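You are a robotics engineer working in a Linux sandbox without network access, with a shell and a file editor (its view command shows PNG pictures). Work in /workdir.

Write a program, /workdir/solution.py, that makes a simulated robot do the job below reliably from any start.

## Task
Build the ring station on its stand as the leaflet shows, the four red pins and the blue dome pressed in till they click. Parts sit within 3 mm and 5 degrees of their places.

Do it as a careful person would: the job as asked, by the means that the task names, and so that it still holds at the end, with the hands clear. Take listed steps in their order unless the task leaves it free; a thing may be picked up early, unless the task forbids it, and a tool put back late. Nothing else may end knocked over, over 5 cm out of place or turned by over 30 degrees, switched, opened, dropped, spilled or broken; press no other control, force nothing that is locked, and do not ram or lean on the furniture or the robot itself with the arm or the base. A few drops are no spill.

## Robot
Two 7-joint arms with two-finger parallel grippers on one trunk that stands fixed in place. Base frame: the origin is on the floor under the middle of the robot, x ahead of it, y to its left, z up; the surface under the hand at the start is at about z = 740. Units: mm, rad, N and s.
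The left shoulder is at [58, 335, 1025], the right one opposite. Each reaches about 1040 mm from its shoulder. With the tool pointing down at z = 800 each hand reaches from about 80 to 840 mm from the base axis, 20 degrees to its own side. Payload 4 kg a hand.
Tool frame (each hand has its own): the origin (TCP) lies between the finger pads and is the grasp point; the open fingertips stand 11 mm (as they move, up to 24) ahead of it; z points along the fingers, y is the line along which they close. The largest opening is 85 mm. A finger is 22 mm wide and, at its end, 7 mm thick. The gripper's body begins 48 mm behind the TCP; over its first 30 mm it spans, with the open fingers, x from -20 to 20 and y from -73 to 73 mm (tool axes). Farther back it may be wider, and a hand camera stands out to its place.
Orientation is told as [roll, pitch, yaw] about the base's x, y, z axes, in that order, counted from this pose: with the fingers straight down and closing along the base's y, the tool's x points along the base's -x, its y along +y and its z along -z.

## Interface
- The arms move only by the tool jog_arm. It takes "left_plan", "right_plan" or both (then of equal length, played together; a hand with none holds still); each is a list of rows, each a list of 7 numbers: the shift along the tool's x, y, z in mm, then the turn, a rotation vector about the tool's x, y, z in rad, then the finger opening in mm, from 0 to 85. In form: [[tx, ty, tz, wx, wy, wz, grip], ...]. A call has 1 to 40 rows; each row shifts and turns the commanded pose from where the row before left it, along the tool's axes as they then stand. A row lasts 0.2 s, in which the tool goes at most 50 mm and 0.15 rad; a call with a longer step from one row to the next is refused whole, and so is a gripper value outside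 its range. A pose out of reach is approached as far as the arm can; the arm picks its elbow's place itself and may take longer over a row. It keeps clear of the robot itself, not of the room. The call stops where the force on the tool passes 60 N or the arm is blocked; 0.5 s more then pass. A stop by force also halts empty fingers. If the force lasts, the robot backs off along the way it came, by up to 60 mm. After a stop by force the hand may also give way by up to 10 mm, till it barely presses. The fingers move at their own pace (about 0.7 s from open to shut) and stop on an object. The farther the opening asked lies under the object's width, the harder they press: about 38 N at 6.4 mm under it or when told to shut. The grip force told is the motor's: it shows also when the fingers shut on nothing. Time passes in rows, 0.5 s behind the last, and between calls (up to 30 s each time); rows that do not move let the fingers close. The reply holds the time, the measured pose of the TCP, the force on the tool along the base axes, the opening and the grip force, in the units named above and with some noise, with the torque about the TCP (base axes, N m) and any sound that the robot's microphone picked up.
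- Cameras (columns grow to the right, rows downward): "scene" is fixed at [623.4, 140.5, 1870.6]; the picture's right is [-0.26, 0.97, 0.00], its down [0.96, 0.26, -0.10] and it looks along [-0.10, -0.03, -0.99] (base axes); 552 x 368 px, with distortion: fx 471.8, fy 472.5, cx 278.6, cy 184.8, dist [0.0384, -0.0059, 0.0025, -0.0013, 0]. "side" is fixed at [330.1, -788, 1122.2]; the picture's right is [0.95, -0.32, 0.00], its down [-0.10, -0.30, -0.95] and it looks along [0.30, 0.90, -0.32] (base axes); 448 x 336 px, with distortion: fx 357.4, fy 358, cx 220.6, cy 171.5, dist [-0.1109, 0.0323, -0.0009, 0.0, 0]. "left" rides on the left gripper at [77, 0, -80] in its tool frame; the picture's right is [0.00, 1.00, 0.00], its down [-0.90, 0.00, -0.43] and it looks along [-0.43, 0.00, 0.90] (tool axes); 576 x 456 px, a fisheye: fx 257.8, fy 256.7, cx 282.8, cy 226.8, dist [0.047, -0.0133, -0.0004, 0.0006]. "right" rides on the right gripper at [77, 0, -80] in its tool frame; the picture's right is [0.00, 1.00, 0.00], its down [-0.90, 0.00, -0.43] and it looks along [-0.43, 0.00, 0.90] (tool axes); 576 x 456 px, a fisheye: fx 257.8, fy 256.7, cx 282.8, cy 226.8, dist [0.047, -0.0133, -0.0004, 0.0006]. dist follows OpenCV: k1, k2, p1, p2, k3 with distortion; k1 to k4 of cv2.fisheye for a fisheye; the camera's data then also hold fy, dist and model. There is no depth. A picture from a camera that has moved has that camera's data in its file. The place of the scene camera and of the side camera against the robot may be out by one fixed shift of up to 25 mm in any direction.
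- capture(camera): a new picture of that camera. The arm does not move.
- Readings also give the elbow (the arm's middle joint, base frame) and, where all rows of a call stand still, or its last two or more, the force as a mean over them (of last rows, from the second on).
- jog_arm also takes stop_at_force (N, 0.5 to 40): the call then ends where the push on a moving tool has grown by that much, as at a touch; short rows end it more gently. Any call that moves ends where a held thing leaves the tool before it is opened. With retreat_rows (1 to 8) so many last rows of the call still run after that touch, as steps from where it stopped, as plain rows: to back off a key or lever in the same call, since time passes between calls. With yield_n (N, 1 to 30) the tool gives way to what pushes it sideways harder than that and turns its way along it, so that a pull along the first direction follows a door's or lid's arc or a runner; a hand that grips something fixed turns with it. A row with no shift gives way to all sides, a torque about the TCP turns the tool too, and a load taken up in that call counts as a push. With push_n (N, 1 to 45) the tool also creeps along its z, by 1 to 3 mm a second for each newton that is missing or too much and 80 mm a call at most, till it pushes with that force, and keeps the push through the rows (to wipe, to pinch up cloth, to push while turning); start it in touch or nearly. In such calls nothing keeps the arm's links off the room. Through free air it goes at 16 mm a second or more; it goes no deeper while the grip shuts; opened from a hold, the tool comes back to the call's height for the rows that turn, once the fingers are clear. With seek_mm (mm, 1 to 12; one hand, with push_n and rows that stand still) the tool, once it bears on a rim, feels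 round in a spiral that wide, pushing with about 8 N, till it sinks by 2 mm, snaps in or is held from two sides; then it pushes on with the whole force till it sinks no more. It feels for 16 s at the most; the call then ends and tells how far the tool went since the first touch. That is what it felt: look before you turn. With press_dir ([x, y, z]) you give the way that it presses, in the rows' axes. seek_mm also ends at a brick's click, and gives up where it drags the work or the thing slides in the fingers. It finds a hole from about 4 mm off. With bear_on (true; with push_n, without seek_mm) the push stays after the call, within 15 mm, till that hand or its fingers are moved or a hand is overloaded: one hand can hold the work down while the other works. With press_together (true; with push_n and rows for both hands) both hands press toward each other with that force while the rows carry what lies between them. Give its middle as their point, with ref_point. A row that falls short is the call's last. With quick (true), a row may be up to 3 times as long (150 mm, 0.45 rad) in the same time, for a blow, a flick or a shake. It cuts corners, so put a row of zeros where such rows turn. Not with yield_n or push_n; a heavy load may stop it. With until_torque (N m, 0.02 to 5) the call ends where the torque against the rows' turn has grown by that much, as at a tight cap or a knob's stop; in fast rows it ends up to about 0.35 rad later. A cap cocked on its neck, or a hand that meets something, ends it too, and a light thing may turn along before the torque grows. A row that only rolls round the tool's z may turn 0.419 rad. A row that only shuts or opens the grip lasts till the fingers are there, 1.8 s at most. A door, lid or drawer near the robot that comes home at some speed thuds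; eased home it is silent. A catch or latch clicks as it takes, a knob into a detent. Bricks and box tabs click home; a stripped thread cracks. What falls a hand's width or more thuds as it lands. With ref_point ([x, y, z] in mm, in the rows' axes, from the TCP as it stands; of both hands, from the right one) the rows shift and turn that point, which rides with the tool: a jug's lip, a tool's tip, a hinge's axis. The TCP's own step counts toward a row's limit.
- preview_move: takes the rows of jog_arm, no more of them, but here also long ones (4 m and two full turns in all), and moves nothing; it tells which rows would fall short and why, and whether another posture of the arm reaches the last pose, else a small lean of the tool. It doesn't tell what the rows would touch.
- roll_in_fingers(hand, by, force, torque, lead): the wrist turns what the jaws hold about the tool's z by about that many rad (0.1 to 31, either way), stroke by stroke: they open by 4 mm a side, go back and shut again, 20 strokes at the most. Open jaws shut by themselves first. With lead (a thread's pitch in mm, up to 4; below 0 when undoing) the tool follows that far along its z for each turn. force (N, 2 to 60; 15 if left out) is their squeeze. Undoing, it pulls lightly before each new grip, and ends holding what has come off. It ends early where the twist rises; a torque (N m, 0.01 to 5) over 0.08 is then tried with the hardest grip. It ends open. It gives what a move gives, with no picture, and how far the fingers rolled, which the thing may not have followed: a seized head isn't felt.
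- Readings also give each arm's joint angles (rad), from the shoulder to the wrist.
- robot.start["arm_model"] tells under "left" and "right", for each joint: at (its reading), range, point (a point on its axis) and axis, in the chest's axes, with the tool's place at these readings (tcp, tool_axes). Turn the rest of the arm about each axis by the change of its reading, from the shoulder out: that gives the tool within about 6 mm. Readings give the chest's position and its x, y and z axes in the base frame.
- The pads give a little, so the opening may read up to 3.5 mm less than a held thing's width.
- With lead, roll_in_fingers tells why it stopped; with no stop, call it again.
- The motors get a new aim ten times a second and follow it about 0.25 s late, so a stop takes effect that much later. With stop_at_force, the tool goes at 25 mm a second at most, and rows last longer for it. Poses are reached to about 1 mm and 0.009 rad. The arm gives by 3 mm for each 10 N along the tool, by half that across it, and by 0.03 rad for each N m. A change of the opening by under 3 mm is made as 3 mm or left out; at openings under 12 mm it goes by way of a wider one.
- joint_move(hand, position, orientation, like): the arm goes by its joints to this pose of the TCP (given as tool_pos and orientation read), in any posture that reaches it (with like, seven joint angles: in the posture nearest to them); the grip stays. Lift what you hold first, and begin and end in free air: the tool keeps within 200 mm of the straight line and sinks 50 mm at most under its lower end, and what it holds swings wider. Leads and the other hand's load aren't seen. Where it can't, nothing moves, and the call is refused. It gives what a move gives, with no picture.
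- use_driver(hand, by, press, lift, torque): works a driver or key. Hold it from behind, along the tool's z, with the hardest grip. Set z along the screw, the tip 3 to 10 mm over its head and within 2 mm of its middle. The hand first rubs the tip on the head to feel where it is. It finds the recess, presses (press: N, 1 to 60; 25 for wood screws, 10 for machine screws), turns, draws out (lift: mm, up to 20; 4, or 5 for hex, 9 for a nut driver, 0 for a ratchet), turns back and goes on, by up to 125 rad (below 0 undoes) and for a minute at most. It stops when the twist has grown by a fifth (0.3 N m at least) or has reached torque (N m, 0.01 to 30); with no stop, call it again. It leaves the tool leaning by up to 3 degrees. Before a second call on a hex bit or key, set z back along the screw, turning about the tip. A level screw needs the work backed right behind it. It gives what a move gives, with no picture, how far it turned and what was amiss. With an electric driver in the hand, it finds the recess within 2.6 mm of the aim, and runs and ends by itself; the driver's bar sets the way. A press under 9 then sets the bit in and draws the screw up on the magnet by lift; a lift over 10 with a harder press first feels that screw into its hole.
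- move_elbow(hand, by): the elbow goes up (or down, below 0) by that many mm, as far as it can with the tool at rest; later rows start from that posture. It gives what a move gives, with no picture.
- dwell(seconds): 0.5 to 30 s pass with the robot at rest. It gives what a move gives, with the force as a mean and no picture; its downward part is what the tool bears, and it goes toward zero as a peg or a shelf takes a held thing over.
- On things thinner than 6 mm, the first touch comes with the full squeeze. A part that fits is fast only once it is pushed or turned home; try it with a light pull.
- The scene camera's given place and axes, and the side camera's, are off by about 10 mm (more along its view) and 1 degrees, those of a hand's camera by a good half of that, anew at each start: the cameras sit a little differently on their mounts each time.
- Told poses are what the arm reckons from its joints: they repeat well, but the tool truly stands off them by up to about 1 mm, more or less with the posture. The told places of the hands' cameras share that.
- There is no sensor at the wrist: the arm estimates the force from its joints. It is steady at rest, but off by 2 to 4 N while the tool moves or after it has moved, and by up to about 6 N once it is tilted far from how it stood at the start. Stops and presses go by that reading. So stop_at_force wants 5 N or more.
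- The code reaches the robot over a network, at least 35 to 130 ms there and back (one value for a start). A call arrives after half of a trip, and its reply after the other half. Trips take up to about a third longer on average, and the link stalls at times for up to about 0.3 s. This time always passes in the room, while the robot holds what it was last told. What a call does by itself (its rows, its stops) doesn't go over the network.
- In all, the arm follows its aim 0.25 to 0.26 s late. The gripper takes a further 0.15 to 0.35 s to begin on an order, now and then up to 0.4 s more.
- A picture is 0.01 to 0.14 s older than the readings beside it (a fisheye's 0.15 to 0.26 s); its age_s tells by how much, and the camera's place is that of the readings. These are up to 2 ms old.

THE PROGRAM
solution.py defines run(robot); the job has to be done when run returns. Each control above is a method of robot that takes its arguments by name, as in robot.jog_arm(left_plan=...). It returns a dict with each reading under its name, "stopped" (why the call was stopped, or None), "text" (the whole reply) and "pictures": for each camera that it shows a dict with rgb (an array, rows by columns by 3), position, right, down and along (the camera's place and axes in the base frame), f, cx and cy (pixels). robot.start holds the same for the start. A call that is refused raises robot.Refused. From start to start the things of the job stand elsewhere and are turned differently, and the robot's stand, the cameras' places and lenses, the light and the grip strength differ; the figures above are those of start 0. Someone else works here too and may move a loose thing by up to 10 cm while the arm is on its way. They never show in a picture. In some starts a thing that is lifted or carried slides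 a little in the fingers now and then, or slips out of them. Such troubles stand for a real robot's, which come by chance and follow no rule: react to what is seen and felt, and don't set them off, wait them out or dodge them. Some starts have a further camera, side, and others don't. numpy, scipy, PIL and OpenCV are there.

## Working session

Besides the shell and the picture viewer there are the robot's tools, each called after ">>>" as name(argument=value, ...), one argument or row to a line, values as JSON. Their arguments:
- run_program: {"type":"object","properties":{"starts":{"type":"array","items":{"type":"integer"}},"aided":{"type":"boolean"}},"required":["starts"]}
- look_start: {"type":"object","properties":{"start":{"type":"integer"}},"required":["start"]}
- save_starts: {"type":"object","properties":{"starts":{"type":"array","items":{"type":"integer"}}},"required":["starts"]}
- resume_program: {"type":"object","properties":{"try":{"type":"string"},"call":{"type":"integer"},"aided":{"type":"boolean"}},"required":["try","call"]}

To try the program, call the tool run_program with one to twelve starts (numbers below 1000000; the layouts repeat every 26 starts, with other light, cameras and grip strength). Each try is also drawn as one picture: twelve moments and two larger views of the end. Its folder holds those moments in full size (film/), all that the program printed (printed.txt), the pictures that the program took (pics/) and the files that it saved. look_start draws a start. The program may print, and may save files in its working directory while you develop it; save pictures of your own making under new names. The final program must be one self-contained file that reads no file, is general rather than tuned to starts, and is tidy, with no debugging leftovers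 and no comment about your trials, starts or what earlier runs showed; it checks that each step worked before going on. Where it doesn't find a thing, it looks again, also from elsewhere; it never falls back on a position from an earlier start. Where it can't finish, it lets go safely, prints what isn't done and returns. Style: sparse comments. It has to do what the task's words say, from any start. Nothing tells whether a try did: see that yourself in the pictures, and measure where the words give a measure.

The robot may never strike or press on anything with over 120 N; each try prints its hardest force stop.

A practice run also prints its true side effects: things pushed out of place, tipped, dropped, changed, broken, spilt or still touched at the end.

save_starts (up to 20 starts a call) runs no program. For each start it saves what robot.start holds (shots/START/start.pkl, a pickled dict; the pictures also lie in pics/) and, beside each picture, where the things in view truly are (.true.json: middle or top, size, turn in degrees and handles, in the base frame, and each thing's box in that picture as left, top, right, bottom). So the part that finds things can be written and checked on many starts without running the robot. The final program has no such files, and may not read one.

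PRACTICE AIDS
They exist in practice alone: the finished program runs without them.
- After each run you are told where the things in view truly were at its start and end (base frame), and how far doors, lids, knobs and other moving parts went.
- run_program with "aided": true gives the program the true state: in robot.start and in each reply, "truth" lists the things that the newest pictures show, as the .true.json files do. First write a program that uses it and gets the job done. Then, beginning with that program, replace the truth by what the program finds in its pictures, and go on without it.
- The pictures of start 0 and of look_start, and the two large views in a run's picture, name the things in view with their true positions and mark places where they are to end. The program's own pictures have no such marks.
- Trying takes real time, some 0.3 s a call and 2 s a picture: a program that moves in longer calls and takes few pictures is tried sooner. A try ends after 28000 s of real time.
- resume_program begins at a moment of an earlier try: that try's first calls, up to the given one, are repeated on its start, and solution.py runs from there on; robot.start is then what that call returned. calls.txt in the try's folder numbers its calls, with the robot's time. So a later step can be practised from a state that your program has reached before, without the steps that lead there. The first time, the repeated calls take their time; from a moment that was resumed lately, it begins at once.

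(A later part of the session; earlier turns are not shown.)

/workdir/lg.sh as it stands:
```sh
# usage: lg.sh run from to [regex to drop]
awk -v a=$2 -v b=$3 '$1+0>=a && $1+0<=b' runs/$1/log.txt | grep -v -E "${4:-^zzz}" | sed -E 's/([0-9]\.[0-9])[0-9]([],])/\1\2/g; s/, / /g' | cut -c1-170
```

```bash
cd /workdir; cat src/h_eyes.py
```

```text
# ---------------------------------------------------------------- finding parts

def tints_on(views, part):
    """The tints of the part's surface wherever the views show it."""
    skin, found = part.skin, [np.zeros((0, 3))]
    for view in views:
        own = view.depths(skin, 1)
        inner = cv2.erode(np.uint8(cv2.erode(own, np.ones((2, 2))) < 1e4), np.ones((2, 2)))
        shown = skin[view.sees(skin, np.where(inner, np.minimum(view.depth, own - 7), 0))]
        found.append(view.tints(shown))
    return np.vstack(found)


def verdict(views, kind, fit):
    """How well a fit explains the views, by edges and by colour."""
    tints = tints_on(views, Part(kind, fit.pose))
    if len(tints) < 10 or fit.count < 20:
        return 0.0
    return fit.score * float(ramp(paints(tints)[:, kind.paint].mean(), 0.1, 0.45))


def best_views(views, point, most=3):
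    def slant(view):
        ray = view.pose[:3, 3] - point
        return np.linalg.norm(ray) * (np.linalg.norm(ray) / ray[2]) ** 2 * (1 if view.sees(point) else 2)
    views = sorted((view for view in views if view.framed(view.project(point))), key=slant)
    return [view for view in views[:most] if slant(view) < 2.5 * slant(views[0])]


class Overview:
    """The paints on the table from above, put together from some views."""
    CELL = 2.5

    def __init__(self, views, cell):
        self.views, self.floor = views, cell.floor
        ticks = [np.arange(low, high, self.CELL) for low, high in zip(*(cell.stand[:2, 3] + TABLE_SPAN))]
        self.grid = np.dstack([*np.meshgrid(*ticks, indexing="ij"), np.zeros([len(t) for t in ticks])])
        self.grid[..., 2] = cv2.GaussianBlur(np.minimum(cell.floor.under(self.grid), cell.stand[2, 3]), (0, 0), 3) + 11
        self.paints, total = np.zeros_like(self.grid), np.full(self.grid.shape[:2], 1e-12)
        for view in views:
            hidden = np.minimum(view.depth, view.depths(cell.fixed)) - 9
            ray = view.pose[:3, 3] - self.grid
            distance = np.linalg.norm(ray, axis=2)
            shown = ray[..., 2] > 0.5 * distance
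            shown[shown] = view.sees(self.grid[shown], hidden)
            weight = (ray[shown, 2] / distance[shown]) ** 8 / distance[shown] ** 2
            self.paints[shown] += weight[:, None] * paints(view.tints(self.grid[shown]))
            total[shown] += weight
        self.paints = np.float32(self.paints / total[..., None])
        self.erase(carry(cell.stand, cell.shape.skin))

    def footprint(self, points, corner, size, widen=1):
        cells = np.round((points[:, :2] - corner) / self.CELL).astype(int)
        mask = np.zeros(size, np.uint8)
        mask[tuple(np.clip(cells, 0, np.array(size) - 1).T)] = 1
        return cv2.dilate(mask, np.ones((widen, widen), np.uint8)) > 0

    def erase(self, points):
        self.paints[self.footprint(points, self.grid[0, 0, :2], self.grid.shape[:2], 5)] = 0

    def hints(self, kind, lying):
        """Poses at which the paint has the part's outline, the likeliest first."""
        half = int(kind.reach / self.CELL) + 5
        paint, poses, answers = self.paints[..., kind.paint], [], []
        for yaw in kind.yaws:
            poses.append(spin(yaw * Z) @ lying)
            inside, near, far = (self.footprint(carry(poses[-1], kind.shape.skin), -half * self.CELL,
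                                                (2 * half + 1,) * 2, widen) for widen in (1, 3, 7))
            stencil = inside / inside.sum() - (far ^ near) / (far ^ near).sum()
            answers.append(cv2.filter2D(paint, -1, np.float32(stencil)))
        best, which = np.max(answers, 0), np.argmax(answers, 0)
        peaks = np.argwhere((best > 0.25) & (best == cv2.dilate(best, np.ones((7, 7), np.uint8))))
        for i, j in sorted(peaks, key=lambda peak: -best[tuple(peak)])[:24]:
            T = pose(self.grid[i, j]) @ poses[which[i, j]]
            covered = self.footprint(carry(T, kind.shape.skin), self.grid[0, 0, :2], self.grid.shape[:2])
            if self.paints[covered, kind.paint].mean() > 0.25:
                yield T

    def resting(self, kind, T):
        """The ways in which the part may rest there: flat, or tipped over the board's edge."""
        skin = carry(T, kind.shape.skin)
        under = self.floor.under(skin)
        if np.ptp(under) < 1:
            return [(raised(T, -self.floor.gap(skin)), FLAT)]
        slope = np.linalg.lstsq(skin[:, :2] - skin[:, :2].mean(0), under - under.mean(), rcond=None)[0]
        axis = np.cross(unit([*slope, 0]), Z)
        tipped = [nudged(T, np.r_[0, 0, 0, angle * axis]) for angle in (0, 0.15, 0.35)]
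        return [(raised(P, -self.floor.gap(carry(P, kind.shape.skin))), TIPPED) for P in tipped]

    def find(self, kind):
        """Yields parts of this outline, each with the views that show it."""
        for hint in self.hints(kind, kind.lying):
            views = best_views(self.views, hint[:3, 3])
            fit, spread = max(((Fit(views, kind.shape, T, spread, (8, 5, 3)), spread)
                               for T, spread in self.resting(kind, hint)), key=lambda pair: pair[0].score)
            if verdict(views, kind, fit) > 0.45:
                part = Part(kind, fit.pose, spread)
                self.erase(part.skin)
                yield part, views

    def blots(self, kind):
        """Spots with paint of this kind that no known part accounts for, the largest first."""
        paint = cv2.GaussianBlur(self.paints[..., kind.paint], (0, 0), 2 if kind.paint == RED else 3.5)
        peaks = (paint > 0.25) & (paint == cv2.dilate(paint, np.ones((31, 31), np.uint8)))
        return list(self.grid[peaks][np.argsort(-paint[peaks])])


def likely_poses(views, kind, point, floor):
    """Poses near the point, in any attitude, at which the part would cast the views' strange edges."""
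    cell, size, ways = 3.0, np.array([100, 100, 42]), 8
    corner = np.r_[point[:2] - size[:2] * cell / 2, floor.heights.min()]
    grid = corner + cell * np.moveaxis(np.indices(size), 0, -1)
    above = grid[..., 2] > floor.under(grid) - cell
    strides, pad = np.array([size[1] * size[2], size[2], 1]), int(kind.reach / cell + 5) * size[1] * size[2]

    def way_of(angle):
        return np.round(angle / np.pi * ways).astype(int) % ways

    evidence = []
    for view in views:
        rays, angles, worth = view.strange_edges(kind.paint)
        eye, volume = view.pose[:3, 3], np.zeros((ways, *size), np.float32)
        for z in corner[2] + cell * np.arange(size[2]):
            cells = np.round((eye + rays * (z - eye[2]) / np.minimum(rays[:, 2:], -0.05) - corner) / cell).astype(int)
            inside = ((cells >= 0) & (cells < size)).all(1)
            np.maximum.at(volume, (way_of(angles[inside]), *cells[inside].T), worth[inside])
        for axis in range(3):
            volume = np.maximum(volume, 0.55 * np.maximum(np.roll(volume, 1, axis), np.roll(volume, -1, axis)))
        evidence.append(np.pad(np.uint8(15.9 * volume * above).reshape(ways, -1), ((0, 0), (pad, pad))))
    outline = Shape()
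    outline.edges = kind.shape.edges[::len(kind.shape.edges) // 170]
    found = []
    for R in kind.attitudes():
        votes = np.zeros(size.prod(), np.uint16)
        for view, volume in zip(views, evidence):
            ray = unit(point - view.pose[:3, 3])
            places, directions, _ = outline.seen_from(kind.middle - 220 * ray @ R)
            some = np.linspace(0, len(places) - 1, 16).astype(int)
            shifts = pad + np.round((places[some] - kind.middle) @ R.T / cell).astype(int) @ strides
            part = np.zeros(len(votes), np.uint8)
            for way, shift in zip(way_of(level_heading(ray, directions[some] @ R.T)), shifts):
                part += volume[way, shift:shift + len(part)]
            votes += part
        best = votes.argmax()
        found.append((votes[best], pose(grid.reshape(-1, 3)[best] - R @ kind.middle, R)))
    poses, marks = [], np.zeros((0, 12, 3))
    for _, T in sorted(found, key=first, reverse=True)[:600]:
        mark = carry(T, kind.shape.skin[np.linspace(0, len(kind.shape.skin) - 1, 12).astype(int)])
        if (np.linalg.norm(marks - mark, axis=2).max(1) > kind.reach / 6).all():
            poses.append(T)
            marks = np.vstack([marks, [mark]])
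    return poses[:40]


def hole_depth(views, T, angle):
    """How much darker a beam's upper face is at that angle than beside it."""
    face = np.sign(T[2, 2])
    points = carry(T, polar(RING, angle + np.array([0, -0.075, 0.075]), BRICK * (face > 0)) - RING * X)
    shades = [view.tints(points)[:, 2] for view in views
              if view.sees(points).all() and face * unit(view.pose[:3, 3] - points[0]) @ T[:3, 2] > 0.3]
    return np.median([min(shade[1:]) - shade[0] for shade in shades] or [0])


def right_side(views, kind, T):
    """A beam's pose, turned over if its pin hole shows on the other side."""
    mirrored = hole_depth(views, T, -kind.pin_hole) - hole_depth(views, T, kind.pin_hole)
    log('  mirrored', kind.name, mirrored)  # DEV
    return T @ kind.flip if mirrored > 0.2 else T


class Stock(Cell):
    """Keeps track of the loose parts."""

    def __init__(self, robot):
        super().__init__(robot)
        self.kinds = make_kinds()

    def missing(self, kind):
        held = [arm.part for arm in self.arms if arm.part]
        return kind.count - sum(part.kind is kind for part in self.loose + self.placed + held)

    def wanted(self):
        """The outlines to look for; both beams have the same."""
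        grey, white, pin, cross, drum, dome = self.kinds
        return [kind for kind in (cross, grey, drum, dome, pin) if self.missing(kind) or kind is grey and self.missing(white)]

    def enter(self, part, views):
        """Lists a part that these views show."""
        grey, white = self.kinds[:2]
        if part.kind is grey:
            blueness, _, light = np.median(tints_on(views, part), 0)
            holes = [max(hole_depth(views, part.pose, side * kind.pin_hole) for side in (1, -1)) for kind in (grey, white)]
            if holes[1] - holes[0] + light - 3 * blueness > 0.7 or part.spread is LODGED and not self.missing(grey):
                part.kind = white
            part.pose = right_side(views, part.kind, part.pose)
        if self.missing(part.kind):
            self.loose.append(part)
            log('found', part.kind.name, part.middle, part.kind.tilt(part.pose))  # DEV

    def overview(self, views):
        overview = Overview(views, self)
        for part in self.loose:
            overview.erase(part.skin)
        return overview

    def take_stock(self, views):
        """Adds the lying parts in these views that are not known yet."""
        if self.wanted():
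            overview = self.overview(views)
            for kind in self.wanted():
                for part, shown in overview.find(kind):
                    self.enter(part, shown)
        self.chart()

    def lose(self, point):
        self.gone.append(np.array(point))
        self.chart()

    def doubt(self, part):
        """Forgets what was known of a part, so that it is looked for anew."""
        if part in self.placed:
            self.placed.remove(part)
            self.lose(carry(self.stand, part.middle))
        else:
            self.loose.remove(part)
            self.lose(part.middle)

    def track(self, view):
        """Measures the loose parts near the camera anew; notices those that were moved."""
        for part in list(self.loose):
            distance = np.linalg.norm(part.middle - view.pose[:3, 3])
            if distance > 260 or view.sees(part.skin).mean() < 0.6:
                continue
            guess = raised(part.pose, -self.floor.gap(part.skin) * (part.spread is FLAT))
            fit = Fit([view], part.kind.shape, guess, part.spread, (8, 5, 3))
            if max(verdict([view], part.kind, fit), fit.score - 0.2) < (0.2 if part.spread is LODGED else 0.4):
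                log('lost', part.kind.name, part.middle, fit.score, verdict([view], part.kind, fit))  # DEV
                self.doubt(part)
            elif distance < 210:
                part.pose = fit.pose
        self.take_stock([view])

    def sweep(self, arm, points):
        self.make_way(arm)
        return [self.look(arm, carry(self.stand, [x, y * arm.sign, -5]), 290, turns=[0]) for x, y in points]

    def survey(self):
        """Finds the stand, calibrates both cameras on it and looks over the table."""
        self.locate_stand()
        views = []
        for arm in self.arms[::-1]:
            self.make_way(arm)
            views += self.calibrate(arm) + self.sweep(arm, SURVEY_POINTS)
        self.take_stock(views)

    def circle_round(self, point, twist):
        """Views of the point from four sides, with the known things' edges set aside."""
        arm = min(self.arms, key=lambda arm: np.linalg.norm(point - arm.chain.shoulder))
        self.make_way(arm)
        views = [self.look(arm, point, 215, turns=[turn, 0.7 * turn]) for turn in np.array([-2, -0.7, 0.7, 2]) + twist]
        for view in views:
            self.hide_behind(view)
        if self.near_stand(point):
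            self.stand_in(views)
        for view in views:
            view.explain(self.shape, self.stand)
            for part in self.placed:
                view.explain(part.kind.shape, self.stand @ part.pose)
            for part in self.loose:
                view.explain(part.kind.shape, part.pose)
        return views

    def rummage(self, views, kind, point):
        """A part near the point, however it has come to rest; None if none is seen."""
        found = []
        for T in likely_poses(views, kind, point, self.floor):
            fit = Fit(views, kind.shape, T, (3, 3, 3, 0.12, 0.12, 0.12), (7, 4, 3))
            sunk = -self.floor.gap(carry(fit.pose, kind.shape.skin))
            found.append((verdict(views, kind, fit) * min(1, fit.count / (30 * len(views))) * ramp(sunk, 9, 3), fit.pose))
        found.sort(key=first, reverse=True)  # DEV
        log('rummage', kind.name, [(round(s, 2), carry(T, kind.middle).round().tolist()) for s, T in found[:3]])  # DEV
        for view in views: keep('rum', view, [(kind.shape, found[0][1])])  # DEV
        score, T = max(found, key=first)
        return Part(kind, T, LODGED) if score > 0.33 else None

    def level(self, part):
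        """Takes a part that seems to lie flat and free as lying exactly so."""
        kind, skin = part.kind, part.skin
        if (kind.tilt(part.pose) < 0.1 and np.ptp(self.floor.under(skin)) < 1 and abs(self.floor.gap(skin)) < 2.5
                and not self.at_stand(part)):
            axis = np.abs(kind.lying[2, ::2]).argmin() * 2
            T = spin((heading(part.pose[:3, axis]) - heading(kind.lying[:3, axis])) * Z) @ kind.lying
            T = pose(part.middle - carry(T, kind.middle)) @ T
            part.pose, part.spread = raised(T, -self.floor.gap(carry(T, kind.shape.skin))), FLAT

    def look_round(self, point, twist):
        """Looks closely for missing parts near the point."""
        views = self.circle_round(point, twist)
        checkviews(self, views, point)  # DEV
        for kind in self.wanted():
            part = self.rummage(views, kind, point)
            if part and np.linalg.norm((part.middle - point)[:2]) > 60:
                views, point = self.circle_round(part.middle, twist), part.middle
                part = self.rummage(views, kind, point)
            if part:
                self.level(part)
                self.enter(part, views)
        self.take_stock(views)

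    def search(self, kind, again):
        """Looks for missing parts: where they were last seen, then for this kind all over the table."""
        twist = 0.3 * (again % 3 - 1)
        while self.gone:
            if self.wanted():
                self.look_round(self.gone[-1], twist)
            self.gone.pop()
        blots = [self.stand[:3, 3] + 15 * Z]
        for arm in self.arms:
            if self.missing(kind):
                views = self.sweep(arm, SURVEY_POINTS + polar(45, 2.1 * again)[:2])
                self.take_stock(views)
                blots = self.overview(views).blots(kind)[:2] + blots
        for point in blots:
            if self.missing(kind):
                self.look_round(point, -twist)
        self.chart()
```

```bash
cd /workdir; cat src/i_plan.py
```

```text
# ---------------------------------------------------------------- planning

Reach = collections.namedtuple("Reach", "cost arm grasp site turn tool opening")
Site = collections.namedtuple("Site", "pose grounds part place", defaults=[None, None])
STANDOFF = 55.0
# Extra opening, room round obstacles, and the cost of making do with these.
FITS = ((12, 5, 0.0), (8, 2, 1.0), (5, 1, 3.0))


class Planner(Stock):
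    """Chooses hand and grasp, and a spot to set a part down where no grasp serves both ends."""

    def __init__(self, robot):
        super().__init__(robot)
        self.snags = collections.Counter()

    def grounds(self, without=None):
        things = [self.fixed, carry(self.bench, self.board), *self.built()]
        things += [part.skin for part in self.loose if part is not without]
        return [self.floor.plus(things, margin) for _, margin, _ in FITS]

    def reach_at(self, arm, kind, grasp, site, turn):
        """How well the hand can hold a part at that site; None if it can't."""
        T, best = site.pose @ turn @ grasp.pose, None
        if np.linalg.norm((T[:3, 3] - PARKED * [1, -arm.sign, 1])[:2]) < 240:
            return None
        for (play, _, cost), ground in zip(FITS, site.grounds):
            hand = np.vstack([body_points(grasp.width + play), body_points(grasp.width)[::5]])
            lift = max(0.0, 1.2 - ground.gap(carry(T, hand)))
            cost += 0.8 * lift
            if lift > (kind.leeway if site.part else 0.6) or best and best.cost < cost:
                continue
            tool = raised(T, lift)
            if not site.part or all(ground.gap(carry(tool, hand - back * Z)) > 1 for back in (6, 14, 25, 40, STANDOFF)):
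                best = Reach(cost, arm, grasp, site, turn, tool, grasp.width + play)
            if best and best.cost < 1:
                break
        if not best:
            return None
        above = self.aloft(body_points(best.opening, kind, inv(grasp.pose)), best.tool)
        q = arm.chain.posture(best.tool)
        others = [above] + ([best.tool @ pose(-STANDOFF * Z)] if site.part else [])
        if q is None or any(arm.chain.posture(P) is None for P in others):
            return None
        strain = max(0, 25 - arm.chain.slack(above)) / 15 + 0.1 * abs(q[6]) + 2 * max(0, 0.55 - q[5])
        snags = sum(max(0, self.snags[choice] - 1) for choice in (arm, grasp, site.part))
        return best._replace(cost=best.cost + strain + snags + 6 * T[2, 1] ** 2)

    def reach(self, arm, kind, grasp, sites, turns=None):
        """A good way to hold a part so at one of the sites; None if there is none."""
        options, best = [], None
        for site, turn in itertools.product(sites, turns or kind.turns):
            T = site.pose @ turn @ grasp.pose
            if T[2, 2] < -0.52 and abs(T[2, 1]) < 0.55 and arm.chain.slack(T) > 6:
                away = unit((T[:3, 3] - arm.chain.shoulder) * [1, 1, 0])
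                options.append((6 * T[2, 1] ** 2 + 0.15 * (1 - T[:3, 0] @ away), site, turn))
        for least, site, turn in sorted(options, key=first):
            if best and best.cost < least + 0.3:
                break
            found = self.reach_at(arm, kind, grasp, site, turn)
            if found and (not best or found.cost < best.cost):
                best = found
        return best

    def vacant(self, kind):
        """The places of this kind that are still empty, as the part stands there when it is let go."""
        grounds = self.grounds()
        taken = [part.pose[:3, 3] for part in self.placed if part.kind is kind]
        return [Site(raised(self.stand @ place, kind.proud), grounds, place=place) for place in kind.places
                if not any(np.allclose(place[:3, 3], at, atol=1) for at in taken)]

    def count_seated(self, kind):
        """Counts those parts as placed that were found sitting on a place."""
        for part, site in itertools.product(list(self.loose), self.vacant(kind)):
            offs = [offset(site.pose @ turn, part.pose) for turn in kind.turns if part.kind is kind]
            if any(np.hypot(*off[:2]) < 3 and -kind.proud - 3 < off[2] < 4 and np.linalg.norm(off[3:5]) < 0.08
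                   and abs(off[5]) < (0.06 if kind.order <= 4 else 0.25) for off in offs):
                log('seated', kind.name)  # DEV
                part.pose = site.place
                self.loose.remove(part)
                self.placed.append(part)

    def spare_sites(self, kind, without=None):
        """Flat, free spots within easy reach, each with the part turned in all ways."""
        grounds, spots = self.grounds(without), []
        disc = np.vstack([polar(r, np.arange(40) * TURN / 40) for r in np.arange(0, kind.reach + 28, 7)])
        for x, y in itertools.product(range(340, 620, 30), range(-330, 331, 30)):
            under = grounds[0].under(disc + [x, y, 0])
            if np.ptp(under) < 0.5 and (disc[:, 0] + x).min() > self.stand[0, 3] + TABLE_SPAN[0, 0] + 30:
                spots.append(np.array([x, y, under[0]]))
        chosen = []
        for spot in sorted(spots, key=lambda spot: np.linalg.norm((spot[:2] - [460, 0]) * [2, 1])):
            if all(np.linalg.norm(spot - other) > 110 for other in chosen):
                chosen.append(spot)
        return [[Site(pose(spot, rot(yaw * Z)) @ kind.lying, grounds) for yaw in kind.yaws[::4]]
                for spot in chosen[:4]]

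    def handover(self, kind, taken, ends, spots):
        """Where to set down a part, held as in `taken`, so that it can go on to one of the ends."""
        for sites in spots:
            downs = list(filter(None, (self.reach(taken.arm, kind, taken.grasp, [site]) for site in sites)))
            for end in ends:
                ups = [(self.reach(end.arm, kind, end.grasp, [down.site._replace(part=True)]), down) for down in downs]
                costs = [(up.cost + down.cost + end.cost + end.grasp.cost, down) for up, down in ups if up]
                if costs:
                    return min(costs, key=first)
        return None

    def reaches(self, kind, sites, grasps):
        """The best few ways to hold a part at one of the sites."""
        found = []
        for grasp, arm in itertools.product(grasps, self.arms):
            if len(found) < 6 or grasp.cost < found[-1].cost + found[-1].grasp.cost:
                found += filter(None, [self.reach(arm, kind, grasp, sites)])
                found = sorted(found, key=lambda reach: reach.cost + reach.grasp.cost)[:6]
        return found

    def lay(self, arm, kind, grasp, spots, limit=2.0):
        """Where to set a held part down, as nearly the way it should lie as the hand allows."""
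        end = self.reach(arm, kind, grasp, sum(spots, []))
        if end:
            return end
        turned = [hand_pose(0 * Z) @ spin(pitch * Y) @ spin(roll * X) @ inv(grasp.pose)
                  for pitch in np.linspace(-1, 1, 11) for roll in (0, -0.25, 0.25, -0.5, 0.5)]
        for T in sorted((T for T in turned if kind.tilt(T) < limit), key=kind.tilt):
            skin = carry(T, kind.shape.skin)
            T = pose(-np.r_[skin[:, :2].mean(0), skin[:, 2].min()]) @ T
            sites = [site._replace(pose=pose(site.pose[:3, 3] - kind.lying[:3, 3], rot(yaw * Z)) @ T)
                     for site, *_ in spots[:2] for yaw in np.arange(12 if kind.order <= 4 else 8) * 2.4]
            end = self.reach(arm, kind, grasp, sites, kind.turns[:1])
            if end:
                return end._replace(cost=end.cost + 1 + 4 * kind.tilt(T))
        return None

    def rescue(self, site):
        """A plan for a part that no ordinary grasp serves: any hold, then as good a way to lay it down."""
        kind, spots, plans = site.part.kind, self.spare_sites(site.part.kind, site.part), []

        def promise(grasp):
            return 3 * max(0, np.arccos(-grasp.pose[2, 2]) - 1) * (kind.paint != RED)

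        picks = filter(None, (self.reach(arm, kind, grasp, [site]) for grasp in kind.rescues for arm in self.arms))
        for pick in sorted(picks, key=lambda pick: pick.cost + pick.grasp.cost + promise(pick.grasp))[:8]:
            end = self.lay(pick.arm, kind, pick.grasp, spots)
            if end:
                above = carry(end.site.pose, kind.shape.skin)[:, 2].max() - carry(end.tool, 20 * Z)[2]
                plans.append((5 + pick.cost + pick.grasp.cost + end.cost + max(0, above) / 25, pick, end))
        return plans

    def plan(self, kind):
        """A pick, and where that part is to go: its place, or a spot to take it anew."""
        strays = [part for part in self.loose if part.spread is LODGED and (self.at_stand(part) or part.kind is kind)]
        sites = [Site(part.pose, self.grounds(part), part)
                 for part in strays[:1] or [part for part in self.loose if part.kind is kind]]
        if not sites:
            raise Trouble(f"no {kind.name} is to be seen")
        due, kind = kind, sites[0].part.kind
        vacant, plans = self.vacant(kind), []
        exact = [grasp for grasp in kind.grasps if not grasp.makeshift]
        for grasp, arm in itertools.product(exact * (kind is due), self.arms):
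            if plans and min(plans, key=first)[0] < grasp.cost + 0.3:
                break
            pick = self.reach(arm, kind, grasp, sites)
            end = pick and self.reach(arm, kind, grasp, vacant)
            if end:
                plans.append((grasp.cost + pick.cost + end.cost, pick, end))
        if not plans or min(plans, key=first)[0] > 6:
            ends = self.reaches(kind, vacant, exact)
            for pick in self.reaches(kind, sites, kind.grasps):
                way = self.handover(kind, pick, ends, self.spare_sites(kind, pick.site.part))
                if way:
                    plans.append((3 + pick.cost + pick.grasp.cost + way[0], pick, way[1]))
                    break
        for site in sites:
            plans = plans or self.rescue(site)
        if not plans:
            raise Trouble(f"found no way to take the {kind.name}")
        cost, pick, end = min(plans, key=first)
        log('plan', kind.name, pick.arm.side, 'cost', cost, 'g', (kind.grasps + kind.rescues).index(pick.grasp), 'from', pick.tool[:3, 3], pick.tool[:3, 2], pick.opening, 'to', end.tool[:3, 3], end.tool[:3, 2], 'tilt', kind.tilt(end.site.pose @ end.turn))  # DEV
        return pick, end
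```

```bash
cd /workdir; cat src/j_work.py; cat rum.py t12.py; cat st.sh sto.sh
```

```text
# ---------------------------------------------------------------- handling

# How far a held part may be from where it was gripped, along and about the tool's axes.
GRIPPED, SLID = (1.5, 0.5, 1.0, 0.006, 0.03, 0.015), (6, 0.5, 5, 0.008, 0.25, 0.08)
HARDEST_PRESS = 36
TRIES_PER_PART = 14


def in_hand(view, kind, gripped):
    """Fit of a held part, and whether it has slid in the fingers."""
    axes, guess = view.tool[:3, :3], view.tool @ gripped
    pads = view.tool @ pose(16 * Z)
    moves = np.block([[axes, np.cross(axes.T, guess[:3, 3] - pads[:3, 3]).T], [np.zeros((3, 3)), axes]])
    tight, wide = (moves @ np.diag(np.square(spread)) @ moves.T for spread in (GRIPPED, SLID))
    starts = [pads @ pose([x, 0, z], rot(pitch * Y)) @ inv(pads) @ guess
              for x, z, pitch in itertools.product((0, -5, 5), (0, 5), (0, -0.2, 0.2, -0.45, 0.45))]
    if kind.clicks:  # The tilt of a pin or the dome does not show from here, only how far it has sunk.
        wide, starts = tight + np.diag([0, 0, 25, 0, 0, 0]), [raised(guess, -depth) for depth in (0, 4, 8)]

    def weighed(spread, reaches, start):
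        prior = np.linalg.inv(spread)
        fit = Fit([view], kind.shape, guess, prior, reaches, start)
        away = offset(guess, fit.pose)
        return fit.score - 0.02 * away @ prior @ away, fit

    merit, fit = weighed(tight, (6, 4, 3), guess)
    rival, slid = max((weighed(wide, (8, 5, 3), start) for start in starts), key=first)
    places = [view.project(carry(T, kind.shape.skin)) for T in (fit.pose, slid.pose)]
    apart = np.percentile(np.linalg.norm(places[0] - places[1], axis=1), 90)
    log(' hand', fit.score, fit.count, offset(gripped, inv(view.tool) @ fit.pose) * [1, 1, 1, 100, 100, 100], v=2)  # DEV
    if rival > merit + 0.05: log('  slid', kind.name, merit, rival, offset(gripped, inv(view.tool) @ slid.pose) * [1, 1, 1, 100, 100, 100], 'apart', apart)  # DEV
    return (slid, True) if rival > merit + 0.07 and apart > 1.2 else (fit, False)


class Builder(Planner):
    def feel(self, arm, T, force=8, step=1.5):
        """Goes slowly to T, but not against that force; returns by how much the hand fell short."""
        way = unit(offset(arm.aim, T)[:3])
        if arm.line(T, step, stop_at_force=force) and offset(arm.at, T)[:3] @ way > 2:
            log(' lag', offset(arm.at, T)[:3], arm.force)  # DEV
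            arm.pause()
        log(' feel', force, offset(arm.at, T)[:3], arm.force, bool(arm.stopped), v=2)  # DEV
        return offset(arm.at, T)[:3] @ way

    def take(self, pick):
        arm, part, kind = pick.arm, pick.site.part, pick.site.part.kind
        self.make_way(arm)
        arm.fingers(pick.opening)
        self.travel(arm, pick.tool @ pose(-STANDOFF * Z))
        before, view = part.pose, self.snap(arm)
        self.hide_behind(view)
        self.track(view)
        keep('pick', view, [(kind.shape, part.pose)])  # DEV
        barely_moved = np.abs(part.skin - carry(before, kind.shape.skin)).max() < 2
        pick = (self.reach_at(arm, kind, pick.grasp, Site(part.pose, self.grounds(part), part), pick.turn)
                or barely_moved and pick._replace(tool=part.pose @ inv(before) @ pick.tool))
        if part not in self.loose or not pick:
            raise Trouble(f"the {kind.name} does not lie as expected")
        arm.fingers(pick.opening)
        near = pick.tool @ pose((-STANDOFF if part.spread is LODGED else -22) * Z)
        if not arm.line(near) or self.feel(arm, pick.tool, step=2) > 3:
            arm.line(pick.tool @ pose(-STANDOFF * Z), 10)
            self.doubt(part)
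            raise Trouble(f"the fingers met something at the {kind.name}")
        arm.fingers(0)
        log(' took', offset(before, part.pose)[:3], 'opening', arm.opening, arm.squeeze, arm.force, v=2)  # DEV
        grasp = pick.grasp
        least, most = (1, grasp.width + 4) if grasp.makeshift else (grasp.width - 4, grasp.width + 2.5)
        if not least < arm.opening < most:
            self.let_go(arm, pick.opening)
            self.doubt(part)
            raise Trouble(f"the fingers did not get hold of the {kind.name}")
        self.loose.remove(part)
        astray = (inv(arm.at) @ part.pose @ pick.turn @ grasp.pose)[:3, 3]
        arm.part, arm.grasp = part, grasp
        arm.held = arm.gripped = pose(astray * [1, 0, 1]) @ inv(grasp.pose)
        if part.spread is LODGED and self.at_stand(part):
            self.work_loose(arm, pick.opening)
        self.chart()

    def work_loose(self, arm, opening):
        """Draws the held part out from under whatever overhangs it, and lifts it gently."""
        skin, hand = arm.part.skin[::2], carry(arm.aim, body_points(arm.opening))
        roof, stand = self.floor.plus(self.built(), 2), self.floor.plus([self.fixed], 0)
        both = stand.plus(self.built(), 0)
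        shifts = [0 * X] + [polar(far, angle, 1) for far in range(6, 50, 4) for angle in np.arange(24) * TURN / 24]
        for shift in shifts:
            if roof.gap(skin + shift) > -14 and (not shift.any() or all(
                    both.gap(hand + share * shift) > 0 and stand.gap(skin + share * shift) > -4 for share in (0.3, 0.6, 1))):
                break
        else:
            shift = shifts[0]
        log(' loose', shift)  # DEV
        if shift.any() and self.feel(arm, pose(shift) @ arm.aim, 6) > 4 or self.feel(arm, raised(arm.aim, 50), 7, 3) > 6:
            kind = arm.part.kind
            self.lose(carry(arm.at @ arm.held, kind.middle))
            self.let_go(arm, opening)
            raise Trouble(f"the {kind.name} is caught on the stand")

    def let_go(self, arm, opening):
        arm.fingers(opening)
        arm.part = None
        arm.line(arm.chain.drawn_in(raised(arm.aim, 40)), 20)

    def sight(self, arm):
        """Takes a picture and measures from it how the part sits in the hand."""
        view, kind = self.snap(arm), arm.part.kind
        arm.mind_load()
        fit, slid = in_hand(view, kind, arm.gripped)
        keep('hand', view, [(kind.shape, fit.pose)])  # DEV
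        if fit.score < 0.3:
            raise Trouble(f"the {kind.name} is not in the hand as expected")
        arm.held = inv(view.tool) @ fit.pose
        if slid:
            arm.gripped = arm.held
        view.cover(carry(fit.pose, kind.shape.skin))
        return view

    def line_up(self, arm, place, height):
        """Brings the held part over its place by sight; returns the aim at which it would be home."""
        for step in range(4):
            view = self.sight(arm)
            self.hide_behind(view)
            home = self.stand_in([view]) @ place @ inv(arm.held)
            miss = offset(view.tool @ arm.held, home @ arm.held)
            home = nudged(arm.aim, offset(view.tool, home))
            log(' miss', miss * [1, 1, 1, 100, 100, 100], v=2)  # DEV
            near = step and np.linalg.norm(miss[:2]) < 0.8 and np.linalg.norm(miss[3:]) < 0.02
            if not arm.through(*(raised(home, height + above) for above in ((2.5,) if near else (10, 7, 4.5)))):
                raise Trouble(f"could not bring the {arm.part.kind.name} over its place")
            if near:
                break
        return home

    def wiggle(self, arm, radius):
        """Presses down lightly while the hand goes round in a small spiral."""
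        share = np.linspace(0, 1, 22)
        steps = np.diff(polar(radius * np.minimum(1.4 * share, 6 - 6 * share).clip(0, 1), 2.5 * TURN * share), axis=0)
        axes = arm.aim[:3, :3]
        arm.jog([[*(step @ axes), 0, 0, 0, arm.grip] for step in steps], push_n=10, press_dir=(-Z @ axes).tolist())
        log(' wiggle', offset(arm.aim, arm.at)[:3], arm.force, arm.stopped)  # DEV
        arm.aim = raised(arm.aim, arm.at[2, 3] - arm.aim[2, 3])
        arm.mind_load()

    def install(self, end):
        arm, part, kind = end.arm, end.arm.part, end.arm.part.kind
        place = end.site.place
        dev_drop(self, arm, raised(self.stand @ place @ end.turn @ inv(arm.held), kind.entry + 14))  # DEV
        self.travel(arm, raised(self.stand @ place @ end.turn @ inv(arm.held), kind.entry + 14))
        beyond, leeway = (7, 5) if kind.proud else (1, 3)
        for attempt in range(3):
            home = self.line_up(arm, place @ end.turn, kind.entry)
            high = self.feel(arm, raised(home, kind.proud - beyond), 12 - 4 * bool(kind.proud)) - beyond
            if high < -leeway:
                arm.line(raised(home, kind.entry + 10), 5)
                raise Trouble(f"the {kind.name} went past its hole")
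            if high > leeway:
                self.wiggle(arm, 0.8 + 0.6 * attempt)
            if arm.at[2, 3] < home[2, 3] + kind.proud + leeway:
                break
            arm.line(raised(home, kind.entry + 10), 5)
        else:
            raise Trouble(f"the {kind.name} did not go onto its place")
        arm.line(raised(arm.aim, max(0, arm.at[2, 3] - arm.aim[2, 3] - 1)))
        self.let_go(arm, end.opening)
        part.pose = place
        self.placed.append(part)
        if not kind.proud and not self.sits(arm, part):
            self.doubt(part)
            raise Trouble(f"the {kind.name} does not sit on its place")

    def sits(self, arm, part):
        """Does a picture show the part on its place?"""
        view = self.snap(arm)
        keep('placed', view, [])  # DEV
        self.hide_behind(view, part)
        bare = view.depth
        self.hide_behind(view)
        seat = self.stand_in([view], part) @ part.pose
        view.depth = bare
        fit = Fit([view], part.kind.shape, seat, (0.5, 0.5, 5, 0.03, 0.03, 0.02), (10, 6, 3))
        keep(None, view, [(part.kind.shape, fit.pose)])  # DEV
        off = offset(seat, fit.pose)
        log(' placed', fit.score, off * [1, 1, 1, 100, 100, 100], v=1)  # DEV
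        return fit.score > 0.38 and off[2] < 4.5 + 2 * part.kind.clicks and np.linalg.norm(off[3:5]) < 0.06

    def pressing_pose(self, top, again):
        """The hand that can press most nearly upright there, and its pose with the shut fingertips on that point."""
        options = []
        for arm, lean in itertools.product(self.arms, (0, 0.1, 0.2, 0.3, 0.45)):
            away = unit((top - arm.chain.shoulder) * [1, 1, 0])
            T = hand_pose(top, heading(-away) + np.pi / 2 * (again % 2) * (lean == 0), lean * np.cross(away, Z))
            T = T @ pose([10 * (lean > 0), 0, -fingertip(0)])
            if arm.chain.slack(T) > 20 and arm.chain.posture(raised(T, 30)) is not None:
                options.append((lean + np.linalg.norm(arm.aim[:3, 3] - top) / 3000 + 0.1 * self.snags["press", arm], arm, T))
        if not options:
            raise Trouble("no hand reaches the spot to press on")
        return min(options, key=first)[1:]

    def press(self, part):
        """Presses the part home till it clicks. The arm's give is steered out, as a push askew would jam it."""
        top = np.r_[part.pose[:2, 3], part.skin[:, 2].max()]
        again, spot = self.snags["press"], carry(self.stand, top)
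        arm, T = self.pressing_pose(spot, again)
        self.snags.update(["press", ("press", arm)])
        self.make_way(arm)
        T = pose(carry(self.stand, top) - spot) @ T
        arm.fingers(0)
        self.travel(arm, raised(T, part.kind.proud + 9))
        arm.pause()
        free = arm.force[2]
        for _ in range(30):
            arm.shift(-1.2 * offset(T, arm.at)[:3] * [1, 1, 0] - 2.5 * Z, step=2, rest=1)
            high, force = offset(T, arm.at)[2], arm.force[2] - free
            part.fast |= high < 5 and ("snap" in arm.text or "click" in arm.text)
            log('   step', offset(T, arm.aim)[:3], offset(T, arm.at)[:3], force, [l for l in arm.text.splitlines() if 'heard' in l])  # DEV
            if force > (14 if part.fast else HARDEST_PRESS) or high < -5:
                break
        part.fast |= abs(high) < 2 and force > HARDEST_PRESS and again > 1
        log(' press', arm.side, T[:3, 2], part.fast, high, force)  # DEV
        arm.line(raised(T, high + 2), 8)
        arm.line(raised(T, 30))
        if not part.fast:
            if high < -5 or again > 2:
                self.doubt(part)
            raise Trouble(f"the {part.kind.name} did not click")

    def set_down(self, end, unsure):
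        """Lays the held part on a spare spot; `unsure` if it is not known how it will lie."""
        arm, part = end.arm, end.arm.part
        lying = end.site.pose @ end.turn
        self.travel(arm, raised(lying @ inv(arm.held), 25))
        if not unsure:
            self.sight(arm)
            arm.line(raised(lying @ inv(arm.held), 10))
        self.feel(arm, raised(lying @ inv(arm.held), -0.5))
        high_up = self.floor.gap(carry(arm.aim, body_points(80))) > 25
        self.let_go(arm, 80 if high_up else end.opening + 4)
        if unsure:
            self.lose(carry(lying, part.kind.middle) * [1, 1, 0] + (self.bench[2, 3] + BOARD) * Z)
        else:
            part.pose, part.spread = lying, FLAT
            self.loose.append(part)
            view = self.snap(arm)
            self.track(view)
            keep('down', view, [(part.kind.shape, self.loose[-1].pose)])  # DEV

    def recover(self):
        """After a mishap: lifts the hands clear and frees them."""
        for arm in self.arms:
            arm.pause(1)
            if arm.part and arm.opening < 1:
                self.lose(carry(arm.at @ arm.held, arm.part.kind.middle) * [1, 1, 0] + self.bench[2, 3] * Z)
                arm.part = None
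            arm.line(arm.chain.drawn_in(self.aloft(arm.body(), arm.aim)), 15)
            if arm.part:
                end = self.lay(arm, arm.part.kind, arm.grasp, self.spare_sites(arm.part.kind))
                if not end:
                    raise Trouble(f"found no spot to lay the {arm.part.kind.name} down")
                self.set_down(end, True)

    def advance(self, kind, again):
        """One move toward having all parts of this kind in place."""
        if self.gone or self.missing(kind) and not any(part.kind is kind for part in self.loose):
            self.search(kind, again)
            self.count_seated(kind)
        unpressed = [part for part in self.placed if not part.fast]
        if unpressed:
            self.press(unpressed[0])
        elif self.vacant(kind):
            pick, end = self.plan(kind)
            self.snags.update([pick.arm, pick.grasp, pick.site.part])
            self.take(pick)
            if end.site.place is not None:
                self.install(end)
            else:
                self.set_down(end, pick.grasp.makeshift)

    def made(self, kind):
        return sum(part.kind is kind and part.fast for part in self.placed)

    def add_all(self, kind):
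        tries, trouble = 0, None
        while self.made(kind) < kind.count:
            if tries > TRIES_PER_PART:
                raise trouble or Trouble(f"the {kind.name} could not be brought to its place")
            before = self.made(kind)
            try:
                if trouble:
                    self.recover()
                trouble = None
                checkpoint(self)  # DEV
                self.advance(kind, tries)
            except Trouble as mishap:
                log('TROUBLE', mishap)  # DEV
                trouble = mishap
            tries += 1
            if self.made(kind) > before:
                tries = 0
                self.snags.clear()

    def build(self):
        if self.bench is None: self.survey()  # DEV
        for kind in self.kinds:
            self.add_all(kind)

    def withdraw(self):
        """Lays down whatever is held and takes the hands out of the way."""
        for step in (self.recover, *(functools.partial(self.park, arm) for arm in self.arms)):
            try:
                step()
            except Trouble as trouble:
                print("while clearing the hands:", trouble)


def run(robot):
    builder = Builder(robot)
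    if robot.start.get('t', 0) > 1: builder = resumed(robot)  # DEV
    try:
        builder.build()
    except Trouble as trouble:
        left = [f"{kind.count - builder.made(kind)} x {kind.name}" for kind in builder.kinds
                if builder.made(kind) < kind.count]
        print(f"Stopped, as {trouble}. Not in place: {', '.join(left)}.")
    if builder.bench is not None:
        builder.withdraw()
import sys,os,glob,time
os.environ['OMP_NUM_THREADS']='1'
os.chdir('/tmp');exec(open('/workdir/solution.py').read());os.chdir('/workdir')
cv2.setNumThreads(1)
np.set_printoptions(suppress=True,precision=2,linewidth=170)
from tr import start as start_of
class R: pass
R.start=start_of(0)
def keep(*a):pass
def log(*a,**k):
    if os.environ.get('V'): print('   ',*[np.round(x,2).tolist() if isinstance(x,(np.ndarray,float,np.floating)) else x for x in a])
B=Builder(R)
def load(f):
    d=pickle.load(open(f,'rb'));views=[]
    for s in d['views']:
        v=View.__new__(View);v.__dict__.update(s);v.rgb=np.float32(v.rgb);v.depth=np.float32(v.depth);v.fresh=np.float32(v.fresh)
        light=cv2.GaussianBlur(v.rgb.mean(2),(0,0),5)[...,None]+25
        mixed=v.rgb@np.float32([[0.3,0.7,0.4],[0.5,-0.7,0.4],[0.2,0,-0.8]])
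        v.slopes=[cv2.Sobel(mixed,-1,*w,scale=0.125)/light for w in ((1,0),(0,1))];views.append(v)
    b=B;b.slid=d['slid'];b.gone=[];b.snags.clear()
    b.loose=[Part(b.kinds[k],T,FLAT) for k,T in d['loose']];b.placed=[Part(b.kinds[k],T) for k,T in d['placed']];b.settle_on(d['bench'])
    return b,d,views
def strays(b,d):
    known=[p.middle for p in b.loose]+[carry(b.stand,p.middle) for p in b.placed]
    return [t for t in d['truth'] or [] if any(k.name.split()[-1] in t['name'] for k in b.kinds) and np.linalg.norm(np.array(t['centre'][:2])-d['point'][:2])<200 and not any(np.linalg.norm(np.array(t['centre'])-m)<14 for m in known)]
exec(open('/workdir/rum.py').read())
for f in sys.argv[1:]:
    b,d,views=load(f)
    if not b.near_stand(d['point']): continue
    print(f[5:],len(b.placed),[(t['name'].split()[-1],t['centre'],t['tilt']) for t in strays(b,d)])
    for k in (0,2,3,4,5):
        kind=b.kinds[k];t0=time.time();found=[]
        cache=f[:-4]+'_lp%d.npy'%k
        if not os.path.exists(cache): np.save(cache,np.array(likely_poses(views,kind,d['point'],b.floor)))
        for T in np.load(cache):
            fit=Fit(views,kind.shape,T,(3,3,3,.12,.12,.12),(7,4,3));sunk=-b.floor.gap(carry(fit.pose,kind.shape.skin))
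            found.append((verdict(views,kind,fit)*ramp(sunk,9,3),fit.count,fit.pose))
        a=max(found,key=lambda x:x[0]*min(1,x[1]/120));c=max(found,key=lambda x:(x[0]-.2)*x[1])
        sk=kind.shape.skin;mid=(sk.min(0)+sk.max(0))/2
        print('   ',kind.name[-5:],'*' if k in d['wanted'] else ' ',' | '.join('%.2f %d %s'%(x[0],x[1],carry(x[2],mid).round()) for x in (a,c)),'%.0fs'%(time.time()-t0),flush=True)
# usage: st.sh NNN -> short story of each run of that batch
cd /workdir; for r in runs/$1_*; do echo "== $r $(tail -1 $r/log.txt | cut -d' ' -f1)s clicks $(grep -c 'press.*True' $r/log.txt) takes $(grep -c took $r/log.txt)"; grep -E "${2:-TROUBLE|rummage|truth|seated|refused|failed|wiggle|slid}" $r/log.txt | sed -E 's/([0-9]\.[0-9])[0-9]([],])/\1\2/g; s/, / /g; s/\.0([] ])/\1/g' | cut -c1-${W:-150}; done
# usage: sto.sh run t0 t1 -> compact story
sh lg.sh $1 $2 $3 "step| hand |stand [0-9]|miss|feel|took|refused|mirrored|rummage|slid|lag|detour|travel failed|placed 0.[4-9]|truth \[\]|loose \[0.0 0.0 0.0" | sed -E 's/np.float64//g; s/\.[0-9]([] ])/\1/g; s/curved //; s/ from \[([-0-9 ]*)\] \[[^]]*\] [0-9.]* to \[([-0-9 ]*)\] \[[^]]*\]/ \1 > \2/' | cut -c1-${W:-110}
```

```bash
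cd /workdir; echo '{}' > drops.json; sh lg.sh 019_start112 880 935 "step" | cut -c1-170; ls runs/019_start112/k* | awk -F_ '{t=$NF+0; if (t>=880 && t<=935) print}'; ls runs/*/rum_*.pkl | wc -l; cat vset.py t11.py ks.py
```

```text
882  hand 0.81 163 [0.5 0.9 -0.1 -0.0 0.2 2.5]
882   slid white beam 0.75 0.81 [0.5 1.0 -0.1 0.0 0.5 2.8] apart 0.24
882  stand 0.77 1052 [-0.0 0.1 -0.1 -0.1 0.0 0.2]
882  miss [-1.0 0.7 -29.3 -0.6 -0.0 2.9]
886  hand 0.81 164 [0.5 0.9 -0.0 -0.0 0.3 2.6]
886   slid white beam 0.75 0.82 [0.4 1.0 -0.1 0.0 0.7 2.9] apart 0.28
886  stand 0.77 1059 [-0.2 0.1 -0.3 -0.1 -0.0 -0.0]
886  miss [-0.7 -0.0 -18.2 0.1 0.1 -0.4]
890  feel 12 [0.0 -0.1 -1.3] [0.3 0.5 2.1] False
895  stand 0.76 1133 [0.0 -0.1 -0.2 -0.0 -0.0 -0.0]
895  placed 0.9 [-0.0 0.2 -0.7 -0.2 -0.9 -0.0]
896 plan red pin left cost 0.57 g 9 from [788.3 -74.6 777.4] [0.6 0.0 -0.7] 25.75 to [634.2 185.5 833.0] [-0.2 -0.8 -0.5] tilt 1.57
914  feel 8 [-0.5 0.3 -1.1] [-0.2 1.5 -2.7] False
916  took [0.4 0.0 0.4] opening 13.7 43.2 [-0.3 1.5 -2.7]
918 refused 2 it found no way there; nothing moved [0.6 1.0 -0.0 0.7 0.6 0.9 -1.0] [-0.1 0.9 0.0 0.8 -0.8 1.8 -1.1]
927  hand 0.44 106 [-0.9 -1.1 -0.2 0.2 -2.1 -0.6]
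927  stand 0.67 1557 [0.0 -0.4 -0.0 0.1 -0.1 -0.2]
927  miss [0.3 -0.6 -47.4 1.9 -1.3 -0.0]
930  hand 0.42 106 [-0.7 -1.1 -0.5 0.2 -1.7 -0.7]
930  stand 0.63 1509 [-0.3 0.1 0.3 0.1 -0.1 -0.0]
930  miss [0.1 -0.5 -37.5 -0.3 0.2 -0.0]
runs/019_start112/k063_hand_882.jpg
runs/019_start112/k064_hand_886.jpg
runs/019_start112/k065_placed_895.jpg
runs/019_start112/k066_pick_909.jpg
runs/019_start112/k067_hand_927.jpg
runs/019_start112/k068_hand_930.jpg
82
import glob,json,pickle,re,os
import numpy as np,cv2
def pictures(run):
    caps=[float(l.split()[1]) for l in open(run+'/calls.txt') if l.split()[3]=='capture']
    fs=sorted(f for f in glob.glob(run+'/pics/*.json') if not os.path.basename(f).startswith('000_') and 'true' not in f)
    return caps,fs
def picture(f):
    d=json.load(open(f));d['rgb']=cv2.imread(f[:-5]+'.png')[...,::-1];return d
def ck(run,t):
    fs=sorted(glob.glob(run+'/ck_*.pkl'),key=lambda f:float(f.split('ck_')[1][:-4]))
    fs=[f for f in fs if float(f.split('ck_')[1][:-4])<=t]
    return pickle.load(open(fs[-1],'rb'))
import sys,os,glob
os.environ['OMP_NUM_THREADS']='1'
os.chdir('/tmp');exec(open('/workdir/solution.py').read());os.chdir('/workdir')
from vset import *
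import time
kinds=make_kinds();shape=stand_shape()
def joined(placed):
    s=Shape();s.edges=[shape.edges];s.skin=[shape.skin]
    for k,T in placed:
        if k in (0,1,3):
            e=kinds[k].shape.edges;R=T[:3,:3]
            s.edges.append(np.c_[carry(T,e[:,:3]),e[:,3:6]@R.T,e[:,6:9]@R.T,e[:,9:12]@R.T,e[:,12]]);s.skin.append(carry(T,kinds[k].shape.skin))
    s.edges=np.vstack(s.edges);s.skin=np.vstack(s.skin);return s
for run in sys.argv[1:]:
    run='runs/'+run;caps,fs=pictures(run)
    hands=[float(f[:-4].split('_')[-1]) for f in sorted(glob.glob(run+'/k*_hand_*.jpg'))]
    for t in hands:
        i=int(np.argmin(np.abs(np.array(caps)-t)));d=ck(run,t)
        if len(d['placed'])<8: continue
        side=fs[i].split('_')[-1][:-5];a=d['arms'][side=='right']
        v=View(picture(fs[i]),a['mount']);tool=v.told@inv(CAMERA)
        st=pose(a['stand'][:3,3],rot(heading(a['stand'][:3,0])*Z))@d['slid']
        if np.linalg.norm((tool[:3,3]-st[:3,3])[:2])>140: continue
        v.cover(carry(tool,box_points(finger_boxes(14 if len(d['placed'])<13 else 40),1.5)))
        for k,T in d['placed']: v.cover(carry(st@T,kinds[k].shape.skin))
        out=[]
        for sh in (shape,joined(d['placed'])):
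            t0=time.time();fits=[Fit([v],sh,st,(3,3,.7,.003,.003,.02),(6,4,3),pose(s)@st) for s in [0*X,*polar(4,np.arange(6)*TURN/6)]]
            b=max(fits,key=lambda f:f.score);o=offset(st,b.pose);near=sum(np.linalg.norm(offset(b.pose,f.pose)[:2])<.5 for f in fits)
            out.append('%.2f %4d (%d,%s) [%5.1f %5.1f %5.1f %5.1f] %.1fs'%(b.score,b.count,near,b is fits[0] or np.linalg.norm(offset(b.pose,fits[0].pose)[:2])<.5,*o[:3],o[5]*100,time.time()-t0))
        print(run[-3:],int(t),side[0],len(d['placed']),' | '.join(out).replace('True','y').replace('False','n'),flush=True)
import os,sys,glob,cv2
from devlib import tile
run=sys.argv[1];ims=[]
for k in sys.argv[2:]:
    f=glob.glob(f'runs/{run}/k{int(k):03d}_*')[0];im=cv2.imread(f)
    c=int(os.environ.get("C",350));cy=int(os.environ.get("CY",500));im=cv2.resize(im[cy-c:cy+c,576-c:576+c],(700,700),interpolation=cv2.INTER_CUBIC) if len(sys.argv)>3 else im
    if len(sys.argv)>6: im=cv2.resize(im,None,fx=.7,fy=.7,interpolation=cv2.INTER_AREA)
    cv2.putText(im,f.split('/')[-1][:-4],(5,20),0,.6,(0,255,255),2);ims.append(im)
tile(ims,min(len(ims),2 if len(ims)<5 else 3),'v/a.png')
```

```bash
cd /workdir; C=330 CY=480 python ks.py 019_start112 66 67; grep -n "found red pin\|lost red" runs/019_start112/log.txt | head -20
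```

```text
20:104 found red pin [838.8, -155.93, 745.86] 0.0
21:104 found red pin [775.89, -76.91, 756.49] 0.0
22:104 found red pin [508.42, -85.72, 746.45] 0.0
23:104 found red pin [666.9, -346.98, 745.76] 0.01
121:490 lost red pin [776.18, -73.38, 755.65] 0.14 0.03
122:490 found red pin [804.27, -73.71, 757.29] 0.23
230:1042 found red pin [656.23, 163.15, 770.74] 1.39
```

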